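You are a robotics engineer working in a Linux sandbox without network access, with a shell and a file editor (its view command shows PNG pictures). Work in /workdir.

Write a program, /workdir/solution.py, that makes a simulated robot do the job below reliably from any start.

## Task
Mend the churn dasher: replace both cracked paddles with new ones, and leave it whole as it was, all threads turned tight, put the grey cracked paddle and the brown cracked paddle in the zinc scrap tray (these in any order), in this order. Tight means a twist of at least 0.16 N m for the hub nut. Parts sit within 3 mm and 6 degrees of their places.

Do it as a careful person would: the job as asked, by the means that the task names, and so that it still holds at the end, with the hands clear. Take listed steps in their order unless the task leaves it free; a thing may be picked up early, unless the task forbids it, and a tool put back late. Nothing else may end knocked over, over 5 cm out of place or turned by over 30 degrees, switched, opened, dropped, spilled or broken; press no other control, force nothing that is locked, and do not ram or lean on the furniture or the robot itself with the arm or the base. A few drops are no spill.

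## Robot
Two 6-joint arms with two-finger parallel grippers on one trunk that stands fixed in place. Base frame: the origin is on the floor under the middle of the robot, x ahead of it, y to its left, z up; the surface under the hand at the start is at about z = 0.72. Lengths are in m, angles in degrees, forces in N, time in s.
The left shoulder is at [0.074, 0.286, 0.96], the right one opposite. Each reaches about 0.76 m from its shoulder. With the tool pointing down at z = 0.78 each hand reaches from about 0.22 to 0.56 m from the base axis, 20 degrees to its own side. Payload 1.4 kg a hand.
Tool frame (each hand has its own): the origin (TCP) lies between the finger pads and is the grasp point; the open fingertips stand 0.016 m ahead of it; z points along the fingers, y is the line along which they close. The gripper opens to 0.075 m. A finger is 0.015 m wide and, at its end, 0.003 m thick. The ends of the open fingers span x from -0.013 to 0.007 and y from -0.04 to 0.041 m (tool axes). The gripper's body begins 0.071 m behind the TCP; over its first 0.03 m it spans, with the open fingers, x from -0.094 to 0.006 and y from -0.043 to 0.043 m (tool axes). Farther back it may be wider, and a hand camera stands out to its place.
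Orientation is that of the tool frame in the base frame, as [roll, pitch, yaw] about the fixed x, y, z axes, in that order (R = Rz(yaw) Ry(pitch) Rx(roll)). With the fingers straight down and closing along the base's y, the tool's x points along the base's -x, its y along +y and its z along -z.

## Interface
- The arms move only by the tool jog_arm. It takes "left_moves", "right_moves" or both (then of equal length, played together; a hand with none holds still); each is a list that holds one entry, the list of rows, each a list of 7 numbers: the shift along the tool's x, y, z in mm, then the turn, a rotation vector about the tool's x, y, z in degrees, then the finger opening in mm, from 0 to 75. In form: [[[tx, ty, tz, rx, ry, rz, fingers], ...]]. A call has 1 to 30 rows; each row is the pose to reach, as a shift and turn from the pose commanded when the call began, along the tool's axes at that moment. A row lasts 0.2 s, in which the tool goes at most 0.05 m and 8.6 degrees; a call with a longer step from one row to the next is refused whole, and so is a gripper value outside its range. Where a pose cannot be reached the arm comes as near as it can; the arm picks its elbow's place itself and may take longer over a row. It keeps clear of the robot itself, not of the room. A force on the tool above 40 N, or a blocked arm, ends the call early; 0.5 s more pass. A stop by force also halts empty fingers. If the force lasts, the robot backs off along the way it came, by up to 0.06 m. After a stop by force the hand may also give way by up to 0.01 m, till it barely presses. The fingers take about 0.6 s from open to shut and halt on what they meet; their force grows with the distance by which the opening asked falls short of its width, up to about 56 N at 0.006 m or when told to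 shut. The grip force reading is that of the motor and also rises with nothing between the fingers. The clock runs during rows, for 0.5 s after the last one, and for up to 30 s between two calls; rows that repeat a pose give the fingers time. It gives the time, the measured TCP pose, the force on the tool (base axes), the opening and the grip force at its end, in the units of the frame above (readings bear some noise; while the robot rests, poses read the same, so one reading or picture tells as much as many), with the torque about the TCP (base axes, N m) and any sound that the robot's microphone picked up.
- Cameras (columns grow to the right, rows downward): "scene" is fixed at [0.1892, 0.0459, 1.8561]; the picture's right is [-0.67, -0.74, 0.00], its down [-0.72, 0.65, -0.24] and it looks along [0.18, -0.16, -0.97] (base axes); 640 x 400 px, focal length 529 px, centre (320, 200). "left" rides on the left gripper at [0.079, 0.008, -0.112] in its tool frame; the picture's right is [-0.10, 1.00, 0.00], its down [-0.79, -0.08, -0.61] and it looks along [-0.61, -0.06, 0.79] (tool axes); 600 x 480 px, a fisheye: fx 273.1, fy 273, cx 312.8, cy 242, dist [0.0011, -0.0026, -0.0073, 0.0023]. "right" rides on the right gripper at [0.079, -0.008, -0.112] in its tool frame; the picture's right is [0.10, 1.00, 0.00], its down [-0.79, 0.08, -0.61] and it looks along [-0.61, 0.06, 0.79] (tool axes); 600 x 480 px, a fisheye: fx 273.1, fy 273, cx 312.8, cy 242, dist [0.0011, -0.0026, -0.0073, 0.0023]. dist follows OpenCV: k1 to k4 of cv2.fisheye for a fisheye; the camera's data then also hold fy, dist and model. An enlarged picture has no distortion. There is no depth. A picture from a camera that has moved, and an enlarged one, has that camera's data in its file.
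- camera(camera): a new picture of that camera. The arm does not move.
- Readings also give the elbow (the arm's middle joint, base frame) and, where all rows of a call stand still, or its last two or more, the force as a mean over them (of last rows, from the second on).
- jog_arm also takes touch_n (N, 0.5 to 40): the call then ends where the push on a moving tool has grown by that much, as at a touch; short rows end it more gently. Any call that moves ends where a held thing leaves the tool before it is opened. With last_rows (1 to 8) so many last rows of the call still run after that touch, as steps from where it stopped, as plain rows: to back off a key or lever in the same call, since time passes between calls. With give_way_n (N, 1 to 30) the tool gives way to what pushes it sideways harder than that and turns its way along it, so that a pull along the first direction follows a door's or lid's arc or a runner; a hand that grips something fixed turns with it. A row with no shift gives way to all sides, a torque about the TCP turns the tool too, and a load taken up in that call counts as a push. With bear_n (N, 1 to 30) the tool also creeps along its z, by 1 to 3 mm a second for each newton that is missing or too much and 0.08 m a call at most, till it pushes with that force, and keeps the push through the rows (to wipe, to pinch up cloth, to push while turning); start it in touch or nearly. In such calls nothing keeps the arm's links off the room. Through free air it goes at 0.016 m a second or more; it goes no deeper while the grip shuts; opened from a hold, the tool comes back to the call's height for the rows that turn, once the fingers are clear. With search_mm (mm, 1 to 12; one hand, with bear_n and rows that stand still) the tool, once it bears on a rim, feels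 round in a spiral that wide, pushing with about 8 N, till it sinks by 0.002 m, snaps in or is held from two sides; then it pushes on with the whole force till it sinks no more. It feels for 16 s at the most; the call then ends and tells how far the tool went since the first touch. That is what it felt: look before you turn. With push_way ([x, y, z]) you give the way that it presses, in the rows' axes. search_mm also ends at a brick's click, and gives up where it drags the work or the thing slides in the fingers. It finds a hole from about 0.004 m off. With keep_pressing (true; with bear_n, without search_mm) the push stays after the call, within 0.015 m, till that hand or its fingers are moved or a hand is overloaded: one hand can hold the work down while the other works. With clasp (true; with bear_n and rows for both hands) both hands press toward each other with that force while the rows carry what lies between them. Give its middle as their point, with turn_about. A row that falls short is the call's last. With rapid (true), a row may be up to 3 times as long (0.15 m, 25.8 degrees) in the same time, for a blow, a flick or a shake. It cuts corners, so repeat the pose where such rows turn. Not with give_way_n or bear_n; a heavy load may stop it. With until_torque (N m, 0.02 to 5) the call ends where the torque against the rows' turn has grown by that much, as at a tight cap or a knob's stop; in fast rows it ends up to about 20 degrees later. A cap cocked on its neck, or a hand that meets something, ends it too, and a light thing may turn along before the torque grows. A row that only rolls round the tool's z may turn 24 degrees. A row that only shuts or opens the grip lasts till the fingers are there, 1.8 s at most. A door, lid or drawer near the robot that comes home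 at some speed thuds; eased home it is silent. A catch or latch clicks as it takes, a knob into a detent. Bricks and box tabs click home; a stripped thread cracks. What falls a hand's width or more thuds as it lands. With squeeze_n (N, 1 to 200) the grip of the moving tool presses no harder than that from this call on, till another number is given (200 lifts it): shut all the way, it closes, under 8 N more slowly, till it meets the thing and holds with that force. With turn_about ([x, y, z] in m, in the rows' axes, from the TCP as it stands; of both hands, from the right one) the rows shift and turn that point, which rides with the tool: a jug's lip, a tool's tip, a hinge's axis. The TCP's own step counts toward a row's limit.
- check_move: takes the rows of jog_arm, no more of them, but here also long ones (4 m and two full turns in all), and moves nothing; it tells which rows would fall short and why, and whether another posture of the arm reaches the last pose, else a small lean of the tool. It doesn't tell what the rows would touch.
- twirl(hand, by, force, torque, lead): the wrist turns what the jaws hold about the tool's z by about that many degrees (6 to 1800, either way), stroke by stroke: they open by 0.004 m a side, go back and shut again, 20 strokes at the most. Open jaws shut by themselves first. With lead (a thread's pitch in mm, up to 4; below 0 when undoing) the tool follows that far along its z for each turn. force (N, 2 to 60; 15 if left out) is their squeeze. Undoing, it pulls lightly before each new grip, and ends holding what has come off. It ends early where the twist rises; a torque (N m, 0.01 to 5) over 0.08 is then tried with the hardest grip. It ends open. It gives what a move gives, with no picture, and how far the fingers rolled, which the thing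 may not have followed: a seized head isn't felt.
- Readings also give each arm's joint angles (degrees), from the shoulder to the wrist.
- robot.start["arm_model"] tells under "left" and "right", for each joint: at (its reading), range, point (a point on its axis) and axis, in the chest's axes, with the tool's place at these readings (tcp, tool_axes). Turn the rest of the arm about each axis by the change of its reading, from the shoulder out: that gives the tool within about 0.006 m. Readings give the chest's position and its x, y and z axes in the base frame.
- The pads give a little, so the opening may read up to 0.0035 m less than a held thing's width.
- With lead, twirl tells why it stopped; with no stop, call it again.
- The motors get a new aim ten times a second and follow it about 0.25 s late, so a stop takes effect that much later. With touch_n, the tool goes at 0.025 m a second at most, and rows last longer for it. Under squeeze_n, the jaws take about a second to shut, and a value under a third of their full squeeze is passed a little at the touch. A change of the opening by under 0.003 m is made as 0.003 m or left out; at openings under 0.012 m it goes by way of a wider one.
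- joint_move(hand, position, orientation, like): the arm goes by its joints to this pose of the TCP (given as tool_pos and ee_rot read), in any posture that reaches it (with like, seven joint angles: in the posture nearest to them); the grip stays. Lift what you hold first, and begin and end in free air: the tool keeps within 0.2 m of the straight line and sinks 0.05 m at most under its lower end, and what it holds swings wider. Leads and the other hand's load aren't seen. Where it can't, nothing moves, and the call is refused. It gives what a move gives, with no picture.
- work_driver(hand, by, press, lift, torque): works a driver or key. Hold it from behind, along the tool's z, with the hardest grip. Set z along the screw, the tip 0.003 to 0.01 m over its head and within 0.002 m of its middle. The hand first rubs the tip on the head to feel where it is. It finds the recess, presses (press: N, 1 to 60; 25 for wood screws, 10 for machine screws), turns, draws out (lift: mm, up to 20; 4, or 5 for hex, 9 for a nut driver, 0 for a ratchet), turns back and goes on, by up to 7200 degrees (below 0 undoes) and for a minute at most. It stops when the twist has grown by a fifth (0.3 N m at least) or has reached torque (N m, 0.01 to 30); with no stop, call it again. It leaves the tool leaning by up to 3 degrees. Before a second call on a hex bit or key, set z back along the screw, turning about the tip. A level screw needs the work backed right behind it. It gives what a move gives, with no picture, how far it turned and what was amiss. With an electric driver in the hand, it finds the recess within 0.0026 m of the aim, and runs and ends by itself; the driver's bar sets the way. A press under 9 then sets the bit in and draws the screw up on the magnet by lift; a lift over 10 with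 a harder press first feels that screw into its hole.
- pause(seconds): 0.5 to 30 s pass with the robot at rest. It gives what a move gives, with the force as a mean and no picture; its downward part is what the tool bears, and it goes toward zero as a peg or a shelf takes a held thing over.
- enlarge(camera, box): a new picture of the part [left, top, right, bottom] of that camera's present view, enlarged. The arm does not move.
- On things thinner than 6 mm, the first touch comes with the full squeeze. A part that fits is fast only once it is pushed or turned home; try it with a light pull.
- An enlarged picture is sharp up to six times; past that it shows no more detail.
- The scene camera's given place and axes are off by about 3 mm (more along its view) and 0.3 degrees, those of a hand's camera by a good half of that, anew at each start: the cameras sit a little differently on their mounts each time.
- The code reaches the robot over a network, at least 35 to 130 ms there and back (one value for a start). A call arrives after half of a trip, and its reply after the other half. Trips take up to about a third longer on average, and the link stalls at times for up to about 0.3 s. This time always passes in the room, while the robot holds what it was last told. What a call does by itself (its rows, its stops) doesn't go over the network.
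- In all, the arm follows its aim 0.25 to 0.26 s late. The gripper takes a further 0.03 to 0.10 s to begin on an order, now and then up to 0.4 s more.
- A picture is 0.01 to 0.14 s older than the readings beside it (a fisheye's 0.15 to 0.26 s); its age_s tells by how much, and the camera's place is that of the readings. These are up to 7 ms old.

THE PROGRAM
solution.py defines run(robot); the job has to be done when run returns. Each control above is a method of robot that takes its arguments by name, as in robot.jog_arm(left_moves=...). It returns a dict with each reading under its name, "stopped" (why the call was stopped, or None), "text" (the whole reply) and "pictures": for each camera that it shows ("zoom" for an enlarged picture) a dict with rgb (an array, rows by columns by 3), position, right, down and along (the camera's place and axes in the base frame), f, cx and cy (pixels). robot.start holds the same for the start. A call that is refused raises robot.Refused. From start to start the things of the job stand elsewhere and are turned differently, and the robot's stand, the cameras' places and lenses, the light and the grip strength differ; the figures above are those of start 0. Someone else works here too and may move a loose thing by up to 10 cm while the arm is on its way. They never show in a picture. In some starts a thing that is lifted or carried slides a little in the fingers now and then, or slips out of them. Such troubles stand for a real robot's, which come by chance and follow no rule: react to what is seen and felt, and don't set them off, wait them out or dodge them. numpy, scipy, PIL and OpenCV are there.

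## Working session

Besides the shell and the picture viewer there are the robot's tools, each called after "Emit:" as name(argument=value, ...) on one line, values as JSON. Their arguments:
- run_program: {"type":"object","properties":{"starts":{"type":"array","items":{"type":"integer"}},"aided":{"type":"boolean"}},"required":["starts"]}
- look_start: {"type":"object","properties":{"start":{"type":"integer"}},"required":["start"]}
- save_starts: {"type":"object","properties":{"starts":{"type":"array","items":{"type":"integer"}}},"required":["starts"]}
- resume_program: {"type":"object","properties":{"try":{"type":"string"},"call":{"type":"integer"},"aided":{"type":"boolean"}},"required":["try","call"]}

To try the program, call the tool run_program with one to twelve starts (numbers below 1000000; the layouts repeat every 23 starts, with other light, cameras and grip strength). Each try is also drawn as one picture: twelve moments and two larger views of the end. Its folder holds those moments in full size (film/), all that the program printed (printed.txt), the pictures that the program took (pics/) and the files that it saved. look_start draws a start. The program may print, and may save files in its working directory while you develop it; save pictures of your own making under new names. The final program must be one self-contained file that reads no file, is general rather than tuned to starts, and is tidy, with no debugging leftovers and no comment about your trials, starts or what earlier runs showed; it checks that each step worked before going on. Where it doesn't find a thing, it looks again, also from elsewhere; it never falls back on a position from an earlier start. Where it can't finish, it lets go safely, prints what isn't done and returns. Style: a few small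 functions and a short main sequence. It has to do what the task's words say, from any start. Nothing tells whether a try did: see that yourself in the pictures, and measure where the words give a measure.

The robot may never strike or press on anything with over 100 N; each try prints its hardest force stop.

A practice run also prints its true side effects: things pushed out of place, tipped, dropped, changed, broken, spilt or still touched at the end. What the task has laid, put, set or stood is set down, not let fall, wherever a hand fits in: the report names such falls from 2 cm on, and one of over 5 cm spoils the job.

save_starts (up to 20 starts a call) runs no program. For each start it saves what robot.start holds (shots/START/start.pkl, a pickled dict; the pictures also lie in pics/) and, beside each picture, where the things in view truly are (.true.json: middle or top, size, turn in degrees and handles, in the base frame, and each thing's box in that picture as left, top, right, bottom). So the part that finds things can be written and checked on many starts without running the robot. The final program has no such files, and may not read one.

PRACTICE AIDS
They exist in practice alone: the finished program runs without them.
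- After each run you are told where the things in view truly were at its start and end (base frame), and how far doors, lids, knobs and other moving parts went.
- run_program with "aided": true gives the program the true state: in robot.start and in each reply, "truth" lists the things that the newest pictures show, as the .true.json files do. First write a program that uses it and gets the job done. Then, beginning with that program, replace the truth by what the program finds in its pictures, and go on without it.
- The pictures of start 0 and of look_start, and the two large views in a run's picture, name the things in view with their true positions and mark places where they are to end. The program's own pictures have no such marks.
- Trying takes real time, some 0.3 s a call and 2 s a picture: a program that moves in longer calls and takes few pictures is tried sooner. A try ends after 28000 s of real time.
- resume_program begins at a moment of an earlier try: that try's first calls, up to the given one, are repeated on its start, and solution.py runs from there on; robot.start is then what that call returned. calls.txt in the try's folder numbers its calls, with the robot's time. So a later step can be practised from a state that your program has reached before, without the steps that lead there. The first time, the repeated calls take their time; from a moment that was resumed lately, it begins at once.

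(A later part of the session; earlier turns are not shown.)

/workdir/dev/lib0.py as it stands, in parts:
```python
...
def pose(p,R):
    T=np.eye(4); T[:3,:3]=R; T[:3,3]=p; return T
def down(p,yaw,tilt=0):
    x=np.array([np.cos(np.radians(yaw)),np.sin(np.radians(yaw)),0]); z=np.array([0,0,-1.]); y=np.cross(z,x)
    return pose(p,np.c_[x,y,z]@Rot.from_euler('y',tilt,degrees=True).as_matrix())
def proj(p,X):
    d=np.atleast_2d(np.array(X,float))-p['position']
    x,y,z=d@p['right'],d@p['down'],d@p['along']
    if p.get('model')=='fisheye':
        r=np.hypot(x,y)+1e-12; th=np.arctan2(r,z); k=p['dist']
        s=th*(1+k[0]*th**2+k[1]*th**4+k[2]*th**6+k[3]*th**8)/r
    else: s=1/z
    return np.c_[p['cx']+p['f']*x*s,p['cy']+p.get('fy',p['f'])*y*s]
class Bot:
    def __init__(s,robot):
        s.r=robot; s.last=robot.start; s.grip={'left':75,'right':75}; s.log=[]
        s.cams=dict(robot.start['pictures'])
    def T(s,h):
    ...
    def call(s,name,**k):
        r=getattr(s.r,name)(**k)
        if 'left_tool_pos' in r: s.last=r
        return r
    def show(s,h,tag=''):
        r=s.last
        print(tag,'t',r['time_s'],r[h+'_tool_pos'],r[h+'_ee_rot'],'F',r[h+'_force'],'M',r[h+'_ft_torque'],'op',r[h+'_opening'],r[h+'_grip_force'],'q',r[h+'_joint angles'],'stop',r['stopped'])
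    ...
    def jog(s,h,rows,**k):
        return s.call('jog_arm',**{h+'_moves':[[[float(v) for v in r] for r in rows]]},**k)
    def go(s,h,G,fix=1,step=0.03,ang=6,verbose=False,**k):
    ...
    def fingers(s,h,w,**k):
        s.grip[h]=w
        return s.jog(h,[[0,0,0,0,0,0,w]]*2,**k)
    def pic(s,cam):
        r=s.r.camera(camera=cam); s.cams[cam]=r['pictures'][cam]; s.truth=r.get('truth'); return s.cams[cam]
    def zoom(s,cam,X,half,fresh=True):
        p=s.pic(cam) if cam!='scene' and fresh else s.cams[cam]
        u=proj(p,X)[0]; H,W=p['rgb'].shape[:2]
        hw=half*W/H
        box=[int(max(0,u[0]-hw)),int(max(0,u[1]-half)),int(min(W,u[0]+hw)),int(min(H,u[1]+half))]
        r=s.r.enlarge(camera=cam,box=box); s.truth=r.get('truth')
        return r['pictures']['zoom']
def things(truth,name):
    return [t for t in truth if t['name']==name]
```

View /workdir/v/a.png

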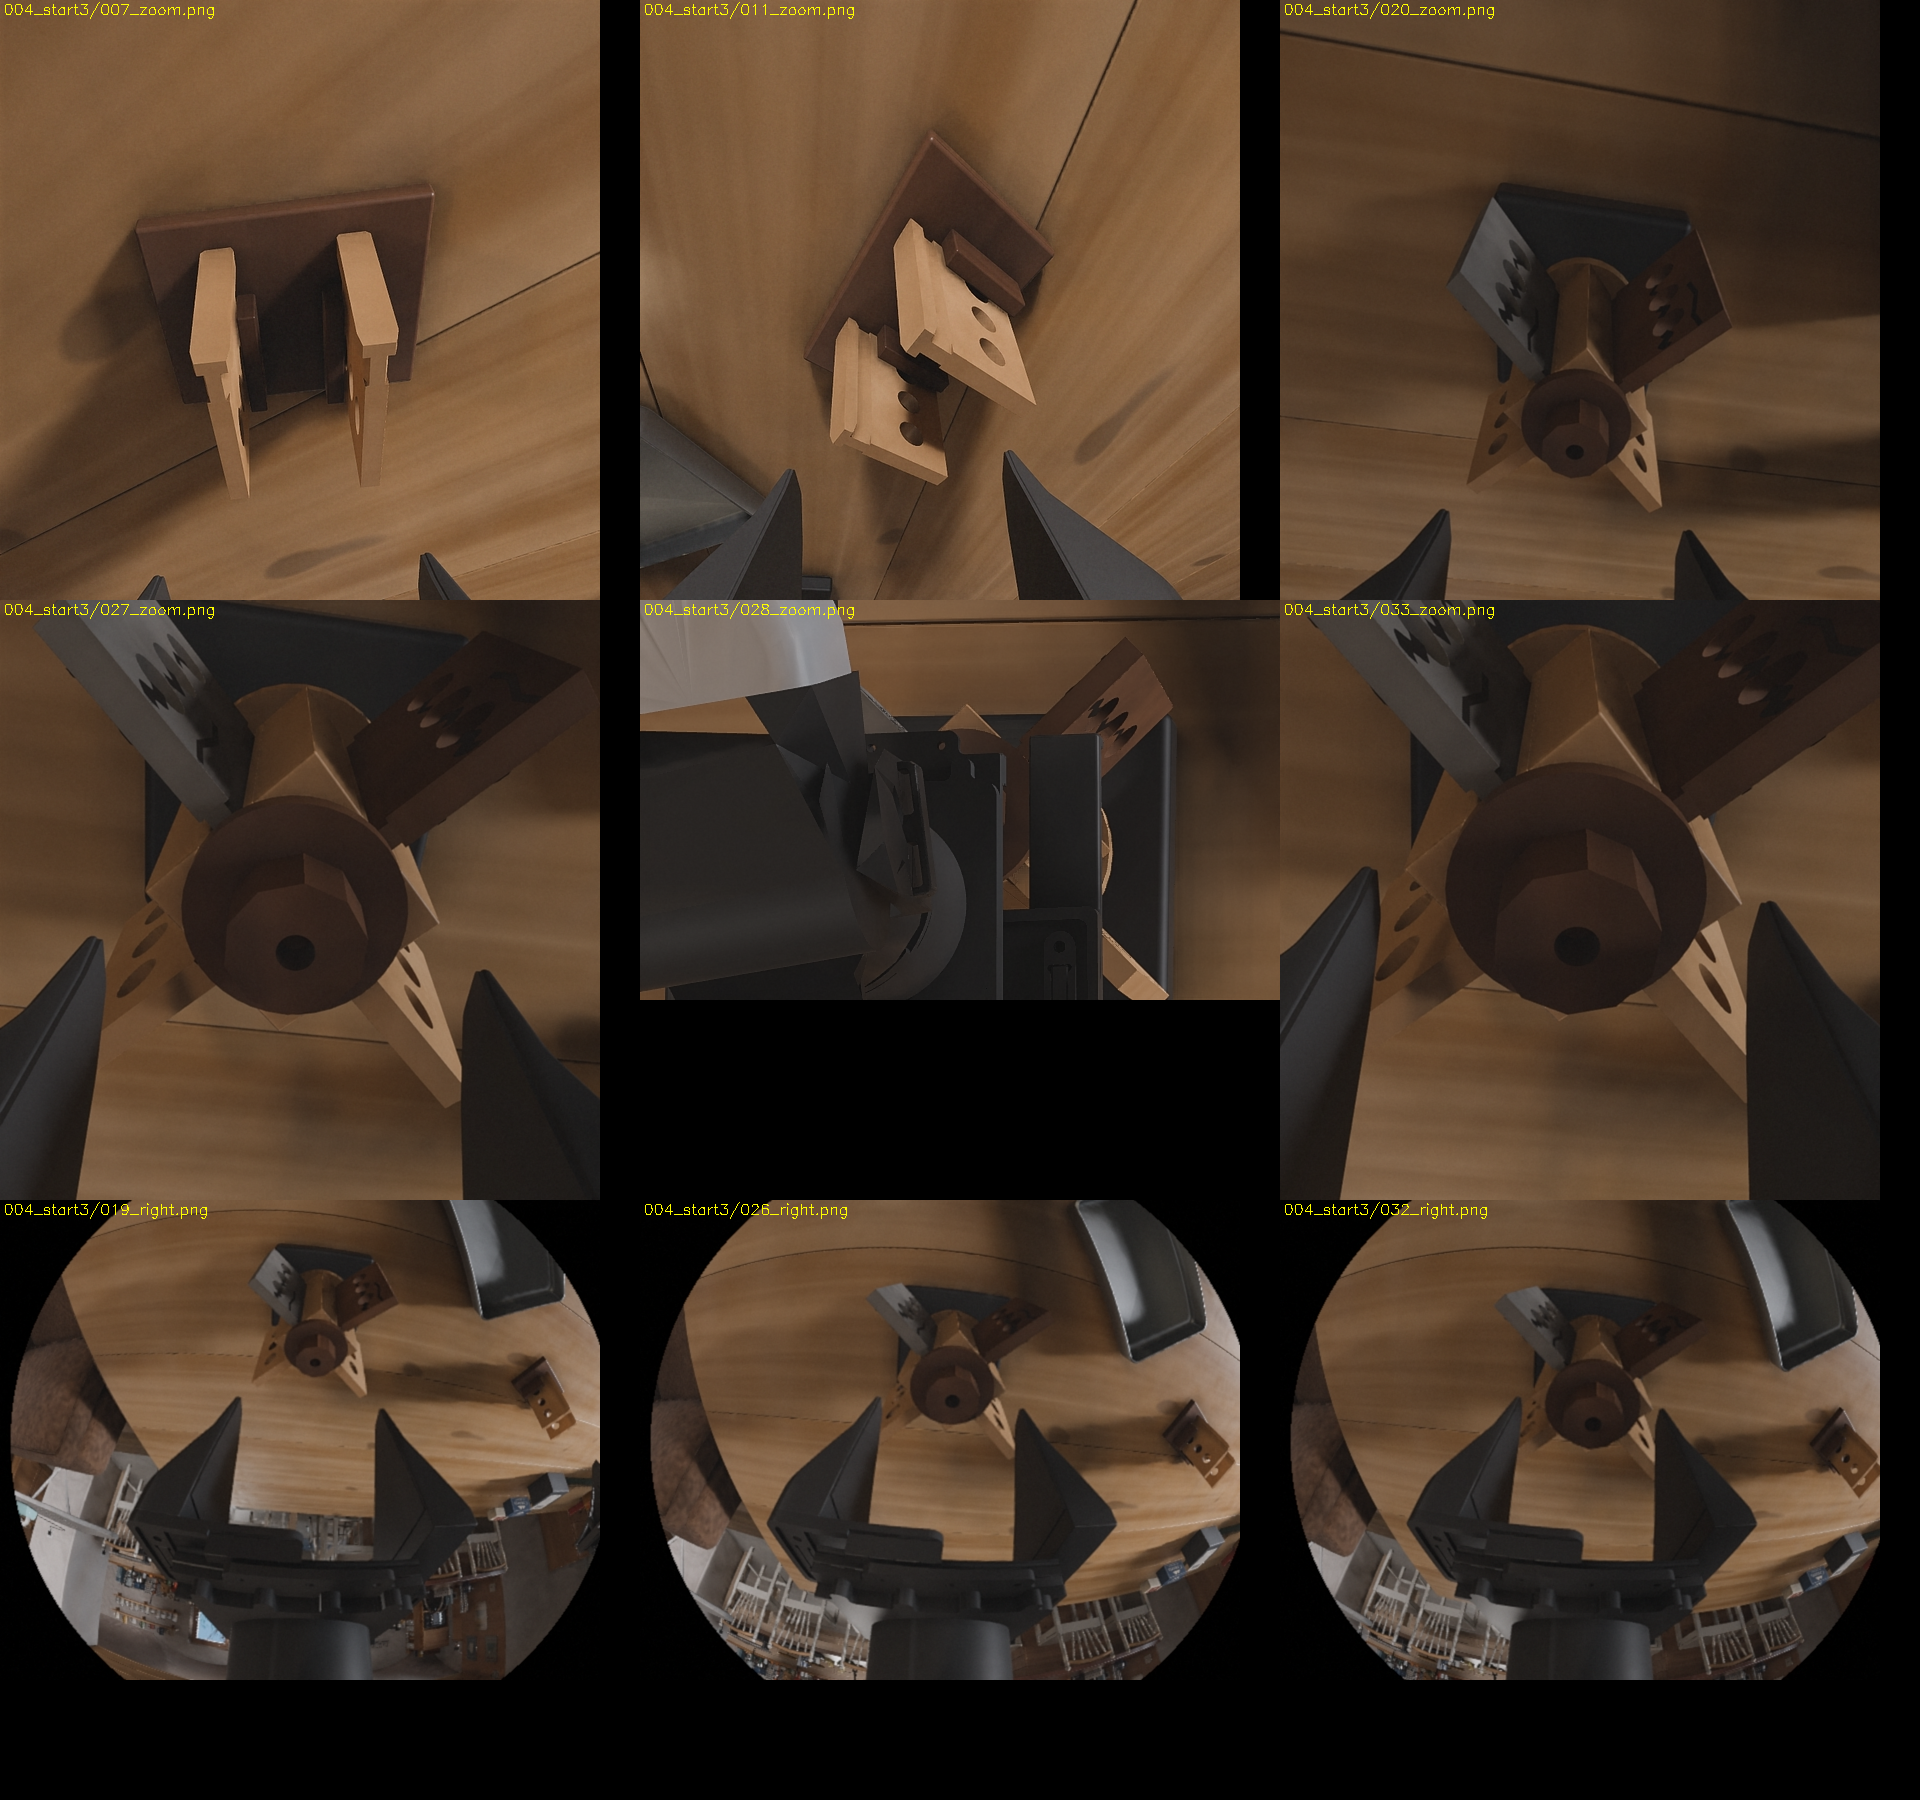

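```bash
cd /workdir; tail -12 runs/004_start3/calls.txt; cat > dev/e2.py <<'EOF'
def run(robot):
    b=Bot(robot); nut=np.array([0.455,-0.23,0.866]); t0=time.time()
    b.pic('right')
    b.go('right',down([nut[0],nut[1],0.877],180,0),verbose=True,fix=1)
    for i in range(3):
        r=b.call('twirl',hand='right',by=-720,force=25,lead=-2)
        print(r['text']); b.show('right'); 
        b.zoom('right',nut,70); print(things(b.truth,'hub nut')); print('real',time.time()-t0)
        if r['right_grip_force']>5: break
EOF
cat dev/lib0.py dev/e2.py > solution.py
```

```text
18 20.8 s jog_arm
19 21.7 s jog_arm
20 22.7 s jog_arm
21 23.6 s jog_arm
22 23.6 s camera
23 23.7 s enlarge
24 23.8 s enlarge
25 24.7 s jog_arm
26 25.7 s jog_arm
27 26.6 s jog_arm
28 26.7 s camera
29 26.7 s enlarge
```

Emit:
resume_program(try="004_start3", call=27, aided=true)

```text
start 3: the program ran to its end; ended at 77 s after 6 calls; force stops 0; side effects: dasher nut is still touched; picture: runs/005_start3/film.png
truly, at the start (base frame, m): paddle middle [0.539, 0.236, 0.777], turned -23.0 degrees; paddle middle [0.487, -0.262, 0.809], turned -45.0 degrees; paddle middle [0.487, -0.198, 0.809], turned 45.0 degrees; paddle middle [0.516, 0.18, 0.777], turned -23.0 degrees; hub nut middle [0.455, -0.23, 0.866], turned -90.0 degrees; cracked paddle middle [0.423, -0.262, 0.809], turned -135.0 degrees; cracked paddle middle [0.423, -0.198, 0.809], turned 135.0 degrees; scrap tray top [0.315, -0.016, 0.724], turned -143.0 degrees; paddle rest middle [0.527, 0.208, 0.737], turned -113.0 degrees; dasher hub middle [0.455, -0.23, 0.795], turned -90.0 degrees
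truly, at the end (base frame, m): paddle middle [0.539, 0.236, 0.777], turned -23.0 degrees; paddle middle [0.487, -0.262, 0.809], turned -45.0 degrees; paddle middle [0.487, -0.198, 0.809], turned 45.0 degrees; paddle middle [0.516, 0.18, 0.777], turned -23.0 degrees; hub nut middle [0.455, -0.23, 0.866], turned 8.0 degrees; cracked paddle middle [0.423, -0.262, 0.809], turned -135.0 degrees; cracked paddle middle [0.423, -0.198, 0.809], turned 135.0 degrees; scrap tray top [0.315, -0.016, 0.724], turned -143.0 degrees; dasher hub middle [0.455, -0.23, 0.795], turned -90.0 degrees; paddle rest middle [0.527, 0.208, 0.737], turned -113.0 degrees; zinc scrap tray middle [0.315, -0.016, 0.735], turned -143.0 degrees
  go err [ 0.1 -0.1 -0.1  0.1  0.   0. ] None
  fix err [ 0.1 -0.2 -0.1  0.1  0.   0. ] None
time_s: 77.1
left_tool_pos: [0.4777, 0.2086, 0.9422]
left_ee_rot: [-179.5, 18.9, 179.6]
left_force: [0.9, -0.1, 1.1]
left_ft_torque: [-0.02, -0.02, 0.0]
left_opening: 0.075
left_grip_force: 0.0
left_joint angles: [12.5, 27.0, 0.0, 79.4, 55.1, 93.4, 11.5]
left_elbow: [0.1959, 0.2699, 1.195]
right_tool_pos: [0.4538, -0.2246, 0.8811]
right_ee_rot: [178.7, -1.2, -45.8]
right_force: [2.3, -0.7, 1.4]
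right_ft_torque: [0.2, -0.09, 0.02]
right_opening: 0.0318
right_grip_force: 21.2
right_joint angles: [17.1, 27.1, 0.0, 93.8, 59.7, 91.6, -117.0]
right_elbow: [0.1942, -0.2589, 1.195]
chest position: [-0.0001, 0.0001, 0.9601]
chest axes: [[1.0, 0.0, 0.0], [0.0, 1.0, 0.0], [0.0, 0.0, 1.0]]
fingers rolled: -114.0
strokes: 6
stopped: the arm has no room for the strokes
 t 77.1 [0.4538, -0.2246, 0.8811] [178.7, -1.2, -45.8] F [2.3, -0.7, 1.4] M [0.2, -0.09, 0.02] op 0.0318 21.2 q [17.1, 27.1, 0.0, 93.8, 59.7, 91.6, -117.0] stop the arm has no room for the strokes
[{'name': 'hub nut', 'centre': [0.455, -0.23, 0.866], 'size': [0.054, 0.054, 0.024], 'yaw': 8.0, 'tilt': 0, 'foot_top_z': [0.854, 0.878]}]
real 178.01254153251648
```

```bash
cd /workdir; cat > dev/e3.py <<'EOF'
def turn(b,h,deg,dz=0,per=12,**k):
    n=int(np.ceil(abs(deg)/per))
    rows=[[0,0,dz*i/n,0,0,deg*i/n,b.grip[h]] for i in range(1,n+1)]
    return b.jog(h,rows,**k)
def run(robot):
    b=Bot(robot); nut=np.array([0.455,-0.23,0.866]); t0=time.time()
    b.pic('right')
    b.grip['right']=50
    b.go('right',down([nut[0],nut[1],0.879],180,0),verbose=True,fix=0)
    turn(b,'right',90,per=18)
    for i in range(6):
        z=0.879+0.001*i
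        b.go('right',down([nut[0],nut[1],z],90,0),verbose=True,fix=0)
        b.fingers('right',0,squeeze_n=25); b.show('right','gripped')
        for k in range(2):
            r=turn(b,'right',-90,dz=-0.5); b.show('right','turned'); print(things(r['truth'],'hub nut'))
        r=b.jog('right',[[0,0,-4,0,0,0,0]]*2); b.show('right','pulled'); 
        b.pic('right');print(things(b.truth,'hub nut')); print('real',time.time()-t0)
        if things(b.truth,'hub nut')[0]['centre'][2]>0.866+0.0035+0.002*(i+1): break
        r=b.jog('right',[[0,0,4,0,0,0,0]]*1)
        b.fingers('right',50); b.show('right','open')
        turn(b,'right',180,per=22.5)
    b.zoom('right',nut,70)
EOF
cat dev/lib0.py dev/e3.py > solution.py
```

```text
(no output)
```

Emit:
resume_program(try="004_start3", call=27, aided=true)

```text
start 3: the program ran to its end; ended at 103 s after 59 calls; force stops 0; side effects: none; picture: runs/006_start3/film.png
truly, at the start (base frame, m): paddle middle [0.539, 0.236, 0.777], turned -23.0 degrees; paddle middle [0.487, -0.262, 0.809], turned -45.0 degrees; paddle middle [0.487, -0.198, 0.809], turned 45.0 degrees; paddle middle [0.516, 0.18, 0.777], turned -23.0 degrees; hub nut middle [0.455, -0.23, 0.866], turned -90.0 degrees; cracked paddle middle [0.423, -0.262, 0.809], turned -135.0 degrees; cracked paddle middle [0.423, -0.198, 0.809], turned 135.0 degrees; scrap tray top [0.315, -0.016, 0.724], turned -143.0 degrees; paddle rest middle [0.527, 0.208, 0.737], turned -113.0 degrees; dasher hub middle [0.455, -0.23, 0.795], turned -90.0 degrees
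truly, at the end (base frame, m): paddle middle [0.539, 0.236, 0.777], turned -23.0 degrees; paddle middle [0.487, -0.262, 0.809], turned -45.0 degrees; paddle middle [0.487, -0.198, 0.809], turned 45.0 degrees; paddle middle [0.516, 0.18, 0.777], turned -23.0 degrees; hub nut middle [0.455, -0.23, 0.869], turned 45.0 degrees; cracked paddle middle [0.423, -0.263, 0.809], turned -135.0 degrees; cracked paddle middle [0.423, -0.198, 0.809], turned 135.0 degrees; scrap tray top [0.315, -0.016, 0.724], turned -143.0 degrees; dasher hub middle [0.455, -0.23, 0.795], turned -90.0 degrees; paddle rest middle [0.527, 0.208, 0.737], turned -113.0 degrees; zinc scrap tray middle [0.315, -0.016, 0.735], turned -143.0 degrees
 60.3, 90.3, 94.3] stop None
turned t 83.2 [0.4562, -0.2294, 0.8809] [179.5, 0.9, 178.0] F [-8.1, 1.1, 0.4] M [-0.04, -0.14, -0.11] op 0.0309 21.7 q [8.8, 40.7, 0.0, 71.7, 66.6, 89.6, 10.7] stop None
[{'name': 'hub nut', 'centre': [0.455, -0.23, 0.868], 'size': [0.054, 0.054, 0.024], 'yaw': 133.0, 'tilt': 0, 'foot_top_z': [0.856, 0.88]}]
turned t 85.3 [0.4554, -0.2274, 0.883] [-179.8, 0.5, -92.1] F [2.0, 2.0, 1.9] M [0.03, -0.42, -0.08] op 0.0311 23.2 q [16.2, 33.7, 0.0, 83.0, 63.0, 89.6, -71.7] stop None
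[{'name': 'hub nut', 'centre': [0.455, -0.23, 0.868], 'size': [0.054, 0.054, 0.024], 'yaw': -136.0, 'tilt': 0, 'foot_top_z': [0.856, 0.88]}]
pulled t 86.3 [0.4544, -0.2276, 0.8832] [-180.0, 0.4, -92.0] F [-1.3, 2.0, -3.4] M [-0.03, -0.33, -0.08] op 0.0311 22.7 q [16.2, 33.6, 0.0, 83.1, 63.2, 89.6, -71.8] stop None
[{'name': 'hub nut', 'centre': [0.455, -0.23, 0.868], 'size': [0.054, 0.054, 0.024], 'yaw': -136.0, 'tilt': 0, 'foot_top_z': [0.856, 0.88]}]
real 245.21282982826233
open t 88.2 [0.455, -0.2282, 0.8823] [-179.8, 0.2, -91.5] F [3.0, 1.1, 0.7] M [0.05, 0.02, -0.09] op 0.0502 0.1 q [16.2, 33.6, 0.0, 83.3, 62.9, 89.8, -72.3] stop None
  go err [-0.9 -0.7 -0.8 -0.2 -0.1 -0.2] None
gripped t 93.1 [0.4563, -0.231, 0.883] [179.4, 0.1, 89.5] F [0.1, 0.2, 0.8] M [0.02, -0.19, -0.01] op 0.0309 23.7 q [3.7, 29.7, 0.0, 89.1, 60.6, 90.2, 94.1] stop None
turned t 95.2 [0.4556, -0.2296, 0.8829] [179.5, 0.7, 177.9] F [-0.1, 2.8, 0.7] M [-0.29, -0.04, -0.11] op 0.0308 21.5 q [8.8, 40.6, 0.0, 71.5, 67.1, 89.7, 10.9] stop None
[{'name': 'hub nut', 'centre': [0.455, -0.23, 0.869], 'size': [0.054, 0.054, 0.024], 'yaw': -46.0, 'tilt': 0, 'foot_top_z': [0.857, 0.881]}]
turned t 97.4 [0.4552, -0.2279, 0.8845] [-179.8, 0.4, -92.1] F [1.8, 1.9, 0.9] M [0.02, -0.36, -0.09] op 0.0309 22.7 q [16.2, 33.5, 0.0, 82.8, 63.3, 89.7, -71.8] stop None
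[{'name': 'hub nut', 'centre': [0.455, -0.23, 0.869], 'size': [0.054, 0.054, 0.024], 'yaw': 46.0, 'tilt': 0, 'foot_top_z': [0.857, 0.881]}]
pulled t 98.3 [0.4547, -0.2285, 0.8848] [-179.9, 0.4, -92.1] F [-0.5, 1.6, -1.8] M [0.02, -0.32, -0.11] op 0.0309 22.5 q [16.1, 33.5, 0.0, 82.8, 63.5, 89.7, -71.8] stop None
[{'name': 'hub nut', 'centre': [0.455, -0.23, 0.869], 'size': [0.054, 0.054, 0.024], 'yaw': 46.0, 'tilt': 0, 'foot_top_z': [0.857, 0.881]}]
real 288.2091488838196
open t 100.3 [0.4544, -0.2296, 0.8834] [179.9, 0.1, -91.0] F [1.7, 1.0, -0.4] M [0.01, 0.02, -0.05] op 0.05 0.0 q [16.1, 33.5, 0.0, 83.2, 63.4, 89.9, -72.9] stop None
```

```bash
cd /workdir; sed -E "s/\[\{'name': 'hub nut', 'centre': ([^]]*\]).*'yaw': ([-0-9.]*).*/   nut \1 \2/" runs/006_start3/printed.txt | cut -c1-150 | head -50
```

```text
  go err [ 0.   0.  -0.8  0.1  0.   0. ] None
  go err [ 0.   0.6 -0.9  0.2 -0.1 -0.1] None
gripped t 31.9 [0.4572, -0.233, 0.8777] [179.3, 0.3, 89.4] F [1.6, 2.7, 1.9] M [-0.02, -0.17, -0.02] op 0.0303 23.2 q [3.5, 30.1, 0.0, 89.8, 59.5, 90.
turned t 34.0 [0.4568, -0.2301, 0.8766] [179.9, 1.2, 177.2] F [0.1, 3.6, 0.8] M [-0.15, 0.07, -0.12] op 0.0299 22.8 q [8.8, 40.7, 0.0, 72.8, 65.3, 90.
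   nut [0.455, -0.23, 0.866] -2.0
turned t 36.2 [0.4557, -0.2279, 0.8787] [-179.3, 0.3, -92.3] F [3.2, 5.6, 4.1] M [-0.09, -0.28, -0.08] op 0.0303 24.1 q [16.3, 33.6, 0.0, 84.1, 61.6, 
   nut [0.455, -0.23, 0.867] 89.0
pulled t 37.1 [0.4552, -0.228, 0.8788] [-179.4, 0.2, -92.2] F [0.6, 3.7, 2.0] M [-0.08, -0.39, -0.06] op 0.0303 24.3 q [16.3, 33.6, 0.0, 84.1, 61.7, 9
   nut [0.455, -0.23, 0.867] 89.0
real 44.82542371749878
open t 39.1 [0.4545, -0.2367, 0.8797] [-179.6, -1.3, -92.1] F [-0.1, 1.3, 1.8] M [0.01, 0.07, -0.06] op 0.0503 0.0 q [15.7, 33.5, 0.0, 84.2, 62.3, 91.
  go err [-0.7 -3.  -1.6 -0.5  0.  -0.4] None
gripped t 44.0 [0.4575, -0.2351, 0.878] [179.3, 0.8, 89.3] F [-0.2, 0.8, 0.6] M [0.03, -0.21, -0.01] op 0.0311 23.0 q [3.4, 30.1, 0.0, 89.7, 59.6, 90.
turned t 46.2 [0.4592, -0.2304, 0.8772] [-179.9, 1.7, 177.3] F [-7.4, 2.1, 0.5] M [-0.03, -0.12, -0.14] op 0.0303 24.3 q [8.8, 40.8, 0.0, 72.3, 65.3, 
   nut [0.455, -0.23, 0.867] 64.0
turned t 48.3 [0.456, -0.2256, 0.8792] [-179.3, 0.4, -92.1] F [1.7, 5.9, 2.9] M [-0.06, -0.43, -0.08] op 0.0303 25.1 q [16.5, 33.6, 0.0, 83.9, 61.6, 8
   nut [0.455, -0.23, 0.867] 157.0
pulled t 49.3 [0.4556, -0.2256, 0.8793] [-179.4, 0.4, -92.0] F [-1.0, 3.3, 0.7] M [0.03, -0.46, -0.07] op 0.0303 24.8 q [16.5, 33.6, 0.0, 83.9, 61.7, 
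   nut [0.455, -0.23, 0.867] 157.0
real 94.13145279884338
open t 51.2 [0.4584, -0.2372, 0.8796] [-178.8, -1.4, -91.8] F [1.4, 1.3, 1.1] M [0.03, 0.02, -0.07] op 0.0503 0.1 q [15.6, 33.6, 0.0, 84.2, 61.5, 91.7
  go err [ 0.  -3.1 -2.  -0.9 -0.3 -0.6] None
gripped t 56.3 [0.4574, -0.2344, 0.8792] [179.2, 0.9, 89.2] F [-0.8, 0.3, 0.3] M [-0.03, -0.29, 0.03] op 0.0304 22.2 q [3.5, 29.9, 0.0, 89.6, 59.8, 91
turned t 58.4 [0.4587, -0.2298, 0.878] [180.0, 1.2, 177.4] F [-8.2, 0.3, -0.1] M [-0.08, -0.14, -0.12] op 0.0299 24.4 q [8.8, 41.1, 0.0, 71.7, 66.0, 9
   nut [0.455, -0.23, 0.867] -180.0
turned t 60.6 [0.4559, -0.2255, 0.8799] [-179.9, 0.7, -92.4] F [2.7, 4.9, 1.8] M [-0.02, -0.28, -0.11] op 0.0303 26.2 q [16.3, 34.1, 0.0, 82.8, 62.7, 
   nut [0.455, -0.23, 0.867] -90.0
pulled t 61.5 [0.4554, -0.2258, 0.8798] [179.9, 0.6, -92.4] F [-3.1, 2.8, -0.6] M [-0.07, -0.44, -0.08] op 0.0303 26.0 q [16.3, 34.2, 0.0, 82.8, 62.9,
   nut [0.455, -0.23, 0.867] -90.0
real 149.06087589263916
open t 63.5 [0.4582, -0.2313, 0.8809] [-179.3, -0.5, -92.3] F [1.8, 1.4, 0.6] M [0.0, 0.08, -0.08] op 0.0502 0.1 q [16.0, 34.1, 0.0, 82.9, 62.5, 90.7,
  go err [ 2.6 -1.8 -2.3 -0.4 -0.3 -0.6] None
gripped t 68.5 [0.4571, -0.2319, 0.8797] [179.5, 0.4, 89.4] F [3.4, 0.9, 0.7] M [-0.02, -0.11, 0.0] op 0.0308 23.6 q [3.7, 30.1, 0.0, 89.3, 60.1, 90.5
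turned t 70.7 [0.4568, -0.2297, 0.8789] [179.8, 1.2, 177.8] F [-3.7, 1.3, 0.1] M [-0.24, 0.11, -0.07] op 0.0299 24.3 q [8.9, 40.7, 0.0, 72.3, 65.9, 90
   nut [0.455, -0.23, 0.868] -37.0
turned t 73.0 [0.4548, -0.2272, 0.8805] [-180.0, 0.7, -91.7] F [-3.3, 2.4, -0.7] M [0.0, -0.31, -0.03] op 0.0303 26.0 q [16.2, 33.8, 0.0, 83.3, 62.7, 
   nut [0.455, -0.23, 0.868] 54.0
pulled t 73.9 [0.4544, -0.2273, 0.8809] [179.9, 0.7, -91.7] F [-0.5, 1.7, -2.2] M [-0.01, -0.38, -0.04] op 0.0303 25.4 q [16.1, 33.7, 0.0, 83.3, 62.8,
   nut [0.455, -0.23, 0.868] 54.0
real 200.60900449752808
open t 75.9 [0.4528, -0.2301, 0.8815] [179.5, -0.1, -91.5] F [1.8, 0.9, -0.4] M [0.06, 0.05, -0.06] op 0.0502 0.1 q [16.1, 33.7, 0.0, 83.3, 63.4, 90.0
  go err [-0.5 -2.2 -1.5 -0.4  0.1 -0.3] None
gripped t 80.9 [0.4565, -0.2322, 0.8812] [179.5, 0.3, 89.2] F [1.1, 0.4, 0.3] M [0.0, -0.27, 0.0] op 0.0313 23.7 q [3.6, 29.9, 0.0, 89.3, 60.3, 90.3, 
turned t 83.2 [0.4562, -0.2294, 0.8809] [179.5, 0.9, 178.0] F [-8.1, 1.1, 0.4] M [-0.04, -0.14, -0.11] op 0.0309 21.7 q [8.8, 40.7, 0.0, 71.7, 66.6, 8
   nut [0.455, -0.23, 0.868] 133.0
turned t 85.3 [0.4554, -0.2274, 0.883] [-179.8, 0.5, -92.1] F [2.0, 2.0, 1.9] M [0.03, -0.42, -0.08] op 0.0311 23.2 q [16.2, 33.7, 0.0, 83.0, 63.0, 89
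   nut [0.455, -0.23, 0.868] -136.0
pulled t 86.3 [0.4544, -0.2276, 0.8832] [-180.0, 0.4, -92.0] F [-1.3, 2.0, -3.4] M [-0.03, -0.33, -0.08] op 0.0311 22.7 q [16.2, 33.6, 0.0, 83.1, 63.2
   nut [0.455, -0.23, 0.868] -136.0
real 245.21282982826233
```

```bash
cd /workdir; cat > dev/e4.py <<'EOF'
def turn(b,h,deg,dz=0,per=12,**k):
    n=int(np.ceil(abs(deg)/per))
    rows=[[0,0,dz*i/n,0,0,deg*i/n,b.grip[h]] for i in range(1,n+1)]
    return b.jog(h,rows,**k)
def nutinfo(r):
    t=things(r['truth'],'hub nut'); return (t[0]['centre'],t[0]['yaw'],t[0]['tilt']) if t else None
def run(robot):
    b=Bot(robot); nut=np.array([0.455,-0.23,0.866]); t0=time.time()
    b.pic('right')
    b.grip['right']=44
    b.go('right',down([nut[0],nut[1],0.884],180,0),verbose=True,fix=0)
    turn(b,'right',108,per=22)
    b.go('right',down([nut[0],nut[1]-0.001,0.884],72,0),verbose=True,fix=0)
    for i in range(24):
        b.grip['right']=27
        rows=[[0,0,0,0,0,0,27]]+[[0,0,-0.08*k,0,0,-24*k,27] for k in range(1,10)]+[[0,0,-8,0,0,-216,27]]*2
        r=b.jog('right',rows); z=r['right_tool_pos'][2]
        print(i,r['time_s'],r['right_tool_pos'],r['right_force'],r['right_ft_torque'],r['right_grip_force'],nutinfo(r),round(time.time()-t0))
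        if nutinfo(r)[0][2]>0.866+0.00075*(i+1)+0.002: break
        rows=[[0,0,7.25,0,0,0,27],[0,0,7.25,0,0,0,44]]+[[0,0,7.25,0,0,24*k,44] for k in range(1,10)]
        r=b.jog('right',rows)
        print('   ',r['time_s'],r['right_tool_pos'],nutinfo(r))
    b.zoom('right',nut,70)
    T=b.T('right'); T[2,3]+=0.04
    b.go('right',T,fix=0); b.show('right'); b.zoom('right',nut,70);  print(nutinfo(b.last))
    P=np.array([0.36,-0.40,0.92])
    b.go('right',down(P,252,0),fix=0)
    P[2]=0.77
    b.go('right',down(P,252,0),fix=0); b.show('right'); print(nutinfo(b.last))
    P[2]=0.73
    b.go('right',down(P,252,0),fix=0,touch_n=6); b.show('right'); print(nutinfo(b.last))
    b.fingers('right',60);  P[2]=0.93
    b.go('right',down(P,252,0),fix=0); print(nutinfo(b.last))
    b.zoom('scene',[0.455,-0.23,0.83],34)
    for yaw,tilt,r,z in ((180,-20,0.03,0.92),(225,0,0.03,0.90),(135,0,0.03,0.90),(180,20,-0.02,0.92),(180,-45,0.06,0.88)):
        b.go('right',down([nut[0]+r*np.cos(np.radians(yaw)),nut[1]+r*np.sin(np.radians(yaw)),z],yaw,tilt),fix=0); b.show('right')
        b.zoom('right',nut-[0,0,0.03],90)
        b.zoom('right',nut-[0,0,0.012],45,fresh=False)
EOF
cat dev/lib0.py dev/e4.py > solution.py
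```

```text
(no output)
```

Emit:
resume_program(try="004_start3", call=27, aided=true)

```text
start 3: the program crashed; ended at 181 s after 63 calls; force stops 0; side effects: none; picture: runs/007_start3/film.png
truly, at the start (base frame, m): paddle middle [0.539, 0.236, 0.777], turned -23.0 degrees; paddle middle [0.487, -0.262, 0.809], turned -45.0 degrees; paddle middle [0.487, -0.198, 0.809], turned 45.0 degrees; paddle middle [0.516, 0.18, 0.777], turned -23.0 degrees; hub nut middle [0.455, -0.23, 0.866], turned -90.0 degrees; cracked paddle middle [0.423, -0.262, 0.809], turned -135.0 degrees; cracked paddle middle [0.423, -0.198, 0.809], turned 135.0 degrees; scrap tray top [0.315, -0.016, 0.724], turned -143.0 degrees; paddle rest middle [0.527, 0.208, 0.737], turned -113.0 degrees; dasher hub middle [0.455, -0.23, 0.795], turned -90.0 degrees
truly, at the end (base frame, m): paddle middle [0.539, 0.236, 0.777], turned -23.0 degrees; paddle middle [0.487, -0.262, 0.809], turned -45.0 degrees; paddle middle [0.487, -0.198, 0.809], turned 45.0 degrees; paddle middle [0.516, 0.18, 0.777], turned -23.0 degrees; hub nut middle [0.455, -0.23, 0.866], turned -87.0 degrees; cracked paddle middle [0.423, -0.262, 0.809], turned -135.0 degrees; cracked paddle middle [0.423, -0.198, 0.809], turned 135.0 degrees; scrap tray top [0.315, -0.016, 0.724], turned -143.0 degrees; dasher hub middle [0.455, -0.23, 0.795], turned -90.0 degrees; paddle rest middle [0.527, 0.208, 0.737], turned -113.0 degrees; zinc scrap tray middle [0.315, -0.016, 0.735], turned -143.0 degrees
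0.8844] ([0.455, -0.23, 0.866], -87.0, 0)
17 135.6 [0.4858, -0.2351, 0.8949] [6.7, 0.9, 0.6] [0.08, 0.01, -0.06] 0.1 ([0.455, -0.23, 0.866], -87.0, 0) 351
    138.6 [0.4618, -0.2505, 0.8854] ([0.455, -0.23, 0.866], -87.0, 0)
18 141.7 [0.483, -0.2376, 0.8966] [4.3, 0.2, 0.4] [0.07, -0.06, -0.04] 0.0 ([0.455, -0.23, 0.866], -87.0, 0) 373
    144.7 [0.4622, -0.2508, 0.8869] ([0.455, -0.23, 0.866], -87.0, 0)
19 147.8 [0.4825, -0.2382, 0.8965] [4.0, 0.6, 0.2] [0.06, -0.05, -0.05] 0.1 ([0.455, -0.23, 0.866], -87.0, 0) 392
    150.8 [0.4606, -0.2489, 0.8865] ([0.455, -0.23, 0.866], -87.0, 0)
20 153.9 [0.4745, -0.238, 0.8984] [3.2, 1.7, 0.4] [0.06, -0.02, -0.01] 0.1 ([0.455, -0.23, 0.866], -87.0, 0) 411
    156.9 [0.4612, -0.2495, 0.888] ([0.455, -0.23, 0.866], -87.0, 0)
21 160.0 [0.4721, -0.2393, 0.8982] [6.2, 2.3, 1.4] [0.0, 0.08, -0.04] 0.1 ([0.455, -0.23, 0.866], -87.0, 0) 432
    163.0 [0.4622, -0.25, 0.8891] ([0.455, -0.23, 0.866], -87.0, 0)
22 166.1 [0.4725, -0.2391, 0.8981] [2.8, 0.6, -0.3] [0.04, -0.02, -0.01] 0.1 ([0.455, -0.23, 0.866], -87.0, 0) 453
    169.1 [0.4614, -0.2496, 0.8892] ([0.455, -0.23, 0.866], -87.0, 0)
23 172.2 [0.4732, -0.2381, 0.8984] [2.4, 1.0, 0.4] [0.03, 0.01, -0.01] 0.0 ([0.455, -0.23, 0.866], -87.0, 0) 472
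    175.2 [0.4619, -0.2501, 0.8903] ([0.455, -0.23, 0.866], -87.0, 0)
 t 176.4 [0.4674, -0.2479, 0.9286] [175.2, 0.6, 66.0] F [0.4, -0.9, 0.3] M [-0.08, -0.01, 0.04] op 0.0265 0.3 q [2.9, 23.0, 0.0, 88.7, 64.4, 92.7, 116.8] stop None
([0.455, -0.23, 0.866], -87.0, 0)
 t 178.8 [0.4667, -0.2479, 0.9291] [175.8, 0.0, 65.3] F [-0.2, 1.2, -0.1] M [-0.02, 0.03, 0.04] op 0.0265 0.1 q [2.6, 23.0, 0.0, 88.6, 64.7, 91.9, 117.2] stop None
([0.455, -0.23, 0.866], -87.0, 0)
 t 179.5 [0.4672, -0.2469, 0.9299] [175.8, -0.4, 65.3] F [4.9, -0.7, 0.3] M [0.04, 0.06, 0.04] op 0.0265 0.0 q [2.6, 22.9, 0.0, 88.6, 64.6, 91.6, 117.3] stop None
([0.455, -0.23, 0.866], -87.0, 0)
([0.455, -0.23, 0.866], -87.0, 0)
Traceback (most recent call last):
  File "solution.py", line 98, in run
    b.zoom('scene',[0.455,-0.23,0.83],34)
    ~~~~~~^^^^^^^^^^^^^^^^^^^^^^^^^^^^^^^
  File "solution.py", line 57, in zoom
    p=s.pic(cam) if cam!='scene' and fresh else s.cams[cam]
                                                ~~~~~~^^^^^
KeyError: 'scene'
```

```bash
cd /workdir; head -40 runs/007_start3/printed.txt
```

```text
  go err [-0.2  0.  -3.   0.1  0.1 -0. ] None
  go err [-0.9 -2.5 -4.4 -1.   0.3 -0.2] None
0 32.0 [0.4717, -0.2403, 0.8848] [2.7, -0.3, -1.7] [-0.08, 0.04, -0.11] 0.8 ([0.455, -0.23, 0.866], -87.0, 0) 20
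    34.2 [0.4648, -0.2542, 0.8793] ([0.455, -0.23, 0.866], -87.0, 0)
1 37.3 [0.4893, -0.2308, 0.8829] [6.3, 3.1, -0.6] [-0.03, -0.06, -0.09] 0.0 ([0.455, -0.23, 0.866], -87.0, 0) 37
    40.3 [0.4669, -0.2561, 0.8799] ([0.455, -0.23, 0.866], -87.0, 0)
2 43.4 [0.4897, -0.2311, 0.8832] [4.8, 1.6, -1.1] [0.02, -0.01, -0.09] 0.1 ([0.455, -0.23, 0.866], -87.0, 0) 56
    46.4 [0.4684, -0.2571, 0.8805] ([0.455, -0.23, 0.866], -87.0, 0)
3 49.5 [0.4895, -0.2324, 0.884] [6.0, 2.1, -1.0] [0.03, -0.02, -0.12] 0.1 ([0.455, -0.23, 0.866], -87.0, 0) 74
    52.5 [0.4699, -0.2575, 0.8806] ([0.455, -0.23, 0.866], -87.0, 0)
4 55.6 [0.489, -0.2315, 0.8844] [5.5, 2.4, -0.5] [-0.02, 0.01, -0.06] 0.1 ([0.455, -0.23, 0.866], -87.0, 0) 94
    58.7 [0.4676, -0.2568, 0.8807] ([0.455, -0.23, 0.866], -87.0, 0)
5 61.8 [0.4892, -0.2318, 0.885] [6.6, 2.2, -1.2] [-0.01, -0.02, -0.09] 0.1 ([0.455, -0.23, 0.866], -87.0, 0) 113
    64.9 [0.4667, -0.256, 0.8799] ([0.455, -0.23, 0.866], -87.0, 0)
6 68.0 [0.489, -0.2322, 0.8858] [6.4, 2.6, -0.9] [-0.02, 0.02, -0.1] 0.1 ([0.455, -0.23, 0.866], -87.0, 0) 133
    71.0 [0.4663, -0.2557, 0.8804] ([0.455, -0.23, 0.866], -87.0, 0)
7 74.1 [0.4887, -0.2324, 0.8864] [6.4, 1.3, -1.4] [0.03, -0.01, -0.06] 0.1 ([0.455, -0.23, 0.866], -87.0, 0) 153
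    77.1 [0.4671, -0.2564, 0.8804] ([0.455, -0.23, 0.866], -87.0, 0)
8 80.2 [0.4885, -0.2338, 0.8875] [5.5, 2.2, -1.1] [0.01, -0.02, -0.08] 0.0 ([0.455, -0.23, 0.866], -87.0, 0) 172
    83.2 [0.4623, -0.2507, 0.8796] ([0.455, -0.23, 0.866], -87.0, 0)
9 86.3 [0.4885, -0.2327, 0.8882] [6.0, 3.1, -0.9] [0.0, -0.01, -0.1] 0.1 ([0.455, -0.23, 0.866], -87.0, 0) 188
    89.3 [0.4665, -0.256, 0.8819] ([0.455, -0.23, 0.866], -87.0, 0)
10 92.4 [0.488, -0.2348, 0.8895] [5.7, 1.9, -1.5] [0.0, -0.05, -0.09] 0.1 ([0.455, -0.23, 0.866], -87.0, 0) 204
    95.4 [0.4623, -0.2515, 0.8798] ([0.455, -0.23, 0.866], -87.0, 0)
11 98.5 [0.4873, -0.2352, 0.8905] [4.1, 0.0, -0.4] [0.02, -0.03, -0.1] 0.0 ([0.455, -0.23, 0.866], -87.0, 0) 226
    101.7 [0.4613, -0.2502, 0.8801] ([0.455, -0.23, 0.866], -87.0, 0)
12 104.8 [0.4871, -0.2354, 0.8911] [6.9, 0.8, 0.0] [0.02, -0.02, -0.07] 0.1 ([0.455, -0.23, 0.866], -87.0, 0) 246
    108.0 [0.4622, -0.2516, 0.8814] ([0.455, -0.23, 0.866], -87.0, 0)
13 111.1 [0.4868, -0.2354, 0.8916] [4.6, 1.1, -1.3] [0.05, -0.03, -0.06] 0.0 ([0.455, -0.23, 0.866], -87.0, 0) 267
    114.1 [0.4623, -0.251, 0.8819] ([0.455, -0.23, 0.866], -87.0, 0)
14 117.2 [0.4866, -0.236, 0.8921] [4.3, 1.5, -1.3] [0.03, -0.03, -0.04] 0.1 ([0.455, -0.23, 0.866], -87.0, 0) 288
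    120.2 [0.4621, -0.2509, 0.8834] ([0.455, -0.23, 0.866], -87.0, 0)
15 123.3 [0.4869, -0.2355, 0.8927] [8.4, 2.8, -1.3] [0.02, -0.08, -0.05] 0.1 ([0.455, -0.23, 0.866], -87.0, 0) 308
    126.3 [0.4615, -0.25, 0.8839] ([0.455, -0.23, 0.866], -87.0, 0)
16 129.4 [0.486, -0.2363, 0.8942] [4.9, 1.6, -0.2] [0.06, -0.04, -0.08] 0.0 ([0.455, -0.23, 0.866], -87.0, 0) 329
    132.5 [0.4607, -0.2492, 0.8844] ([0.455, -0.23, 0.866], -87.0, 0)
17 135.6 [0.4858, -0.2351, 0.8949] [6.7, 0.9, 0.6] [0.08, 0.01, -0.06] 0.1 ([0.455, -0.23, 0.866], -87.0, 0) 351
    138.6 [0.4618, -0.2505, 0.8854] ([0.455, -0.23, 0.866], -87.0, 0)
18 141.7 [0.483, -0.2376, 0.8966] [4.3, 0.2, 0.4] [0.07, -0.06, -0.04] 0.0 ([0.455, -0.23, 0.866], -87.0, 0) 373
    144.7 [0.4622, -0.2508, 0.8869] ([0.455, -0.23, 0.866], -87.0, 0)
```

```bash
cd /workdir; python3 - <<'EOF'
s=open('dev/lib0.py').read()
a=s.index("    def zoom(s"); b=s.index("def things")
s=s[:a]+'''    def cam(s,c):
        if c not in s.cams: s.pic(c)
        p=dict(s.cams[c])
        if c=='scene': return p
        if c not in s.mount:
            s.mount[c]=np.linalg.inv(s.T0[c])@pose(p['position'],np.c_[p['right'],p['down'],p['along']])
        C=s.T(c)@s.mount[c]
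        p.update(position=C[:3,3],right=C[:3,0],down=C[:3,1],along=C[:3,2]); return p
    def zoom(s,cam,X,half,fresh=True):
        p=s.cam(cam)
        u=proj(p,X)[0]; H,W=p['rgb'].shape[:2]
        hw=half*(W/H if cam=='scene' else 1)
        box=[int(max(0,u[0]-hw)),int(max(0,u[1]-half)),int(min(W,u[0]+hw)),int(min(H,u[1]+half))]
        r=s.r.enlarge(camera=cam,box=box); s.truth=r.get('truth')
        z=r['pictures']['zoom']
        s.log.append(dict(cam=cam,pic=z,box=box,read={k:v for k,v in s.last.items() if k not in('pictures','text')},truth=s.truth))
        pickle.dump(s.log,open('log.pkl','wb'))
        return z
'''+s[b:]
s=s.replace("s.cams=dict(robot.start['pictures'])","s.cams=dict(robot.start['pictures']); s.mount={}; s.T0={h:s.T(h) for h in ('left','right')}")
s=s.replace("s.truth=r.get('truth'); return s.cams[cam]","s.truth=r.get('truth')\n        if cam!='scene': s.T0[cam]=s.T(cam)\n        return s.cams[cam]")
open('dev/lib0.py','w').write(s)
EOF
cat > dev/e5.py <<'EOF'
def turn(b,h,deg,dz=0,per=12,**k):
    n=int(np.ceil(abs(deg)/per))
    rows=[[0,0,dz*i/n,0,0,deg*i/n,b.grip[h]] for i in range(1,n+1)]
    return b.jog(h,rows,**k)
def run(robot):
    b=Bot(robot); tr=robot.start['truth']; t0=time.time()
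    nut=np.array(things(tr,'hub nut')[0]['centre']); P=[t for t in things(tr,'paddle') if t['centre'][1]>0]
    rest=(np.array(P[0]['centre'])+P[1]['centre'])/2; ryaw=P[0]['yaw']
    b.zoom('scene',nut-[0,0,0.06],45); b.zoom('scene',rest,45)
    b.go('left',down([rest[0]-0.03,rest[1],0.90],180+ryaw-25,-20),fix=0)
    b.zoom('left',rest,100)
    b.go('left',down([rest[0]-0.03,rest[1],0.90],180+ryaw+25,-20),fix=0)
    b.zoom('left',rest,100)
    for yaw,tilt,r,z in ((180,-20,0.03,0.96),(180,-20,0.0,0.91),(225,-20,0.05,0.90),(270,-10,0.0,0.91),(180,-45,0.06,0.90),(135,-20,0.05,0.90),(90,-10,0,0.91)):
        b.go('right',down([nut[0]+r*np.cos(np.radians(yaw)),nut[1]+r*np.sin(np.radians(yaw)),z],yaw,tilt),fix=0); b.show('right')
        b.zoom('right',nut-[0,0,0.06],120)
    print('real',time.time()-t0)
    b.go('right',down([0.43,-0.3,0.93],100,0),fix=1); b.show('right')
    for per in (24,16):
        for sg in (-1,1):
            r=turn(b,'right',sg*144,per=per); b.show('right',str(per))
    print(r['text']); print('real',time.time()-t0)
EOF
cat dev/lib0.py dev/e5.py > solution.py
```

```text
(no output)
```

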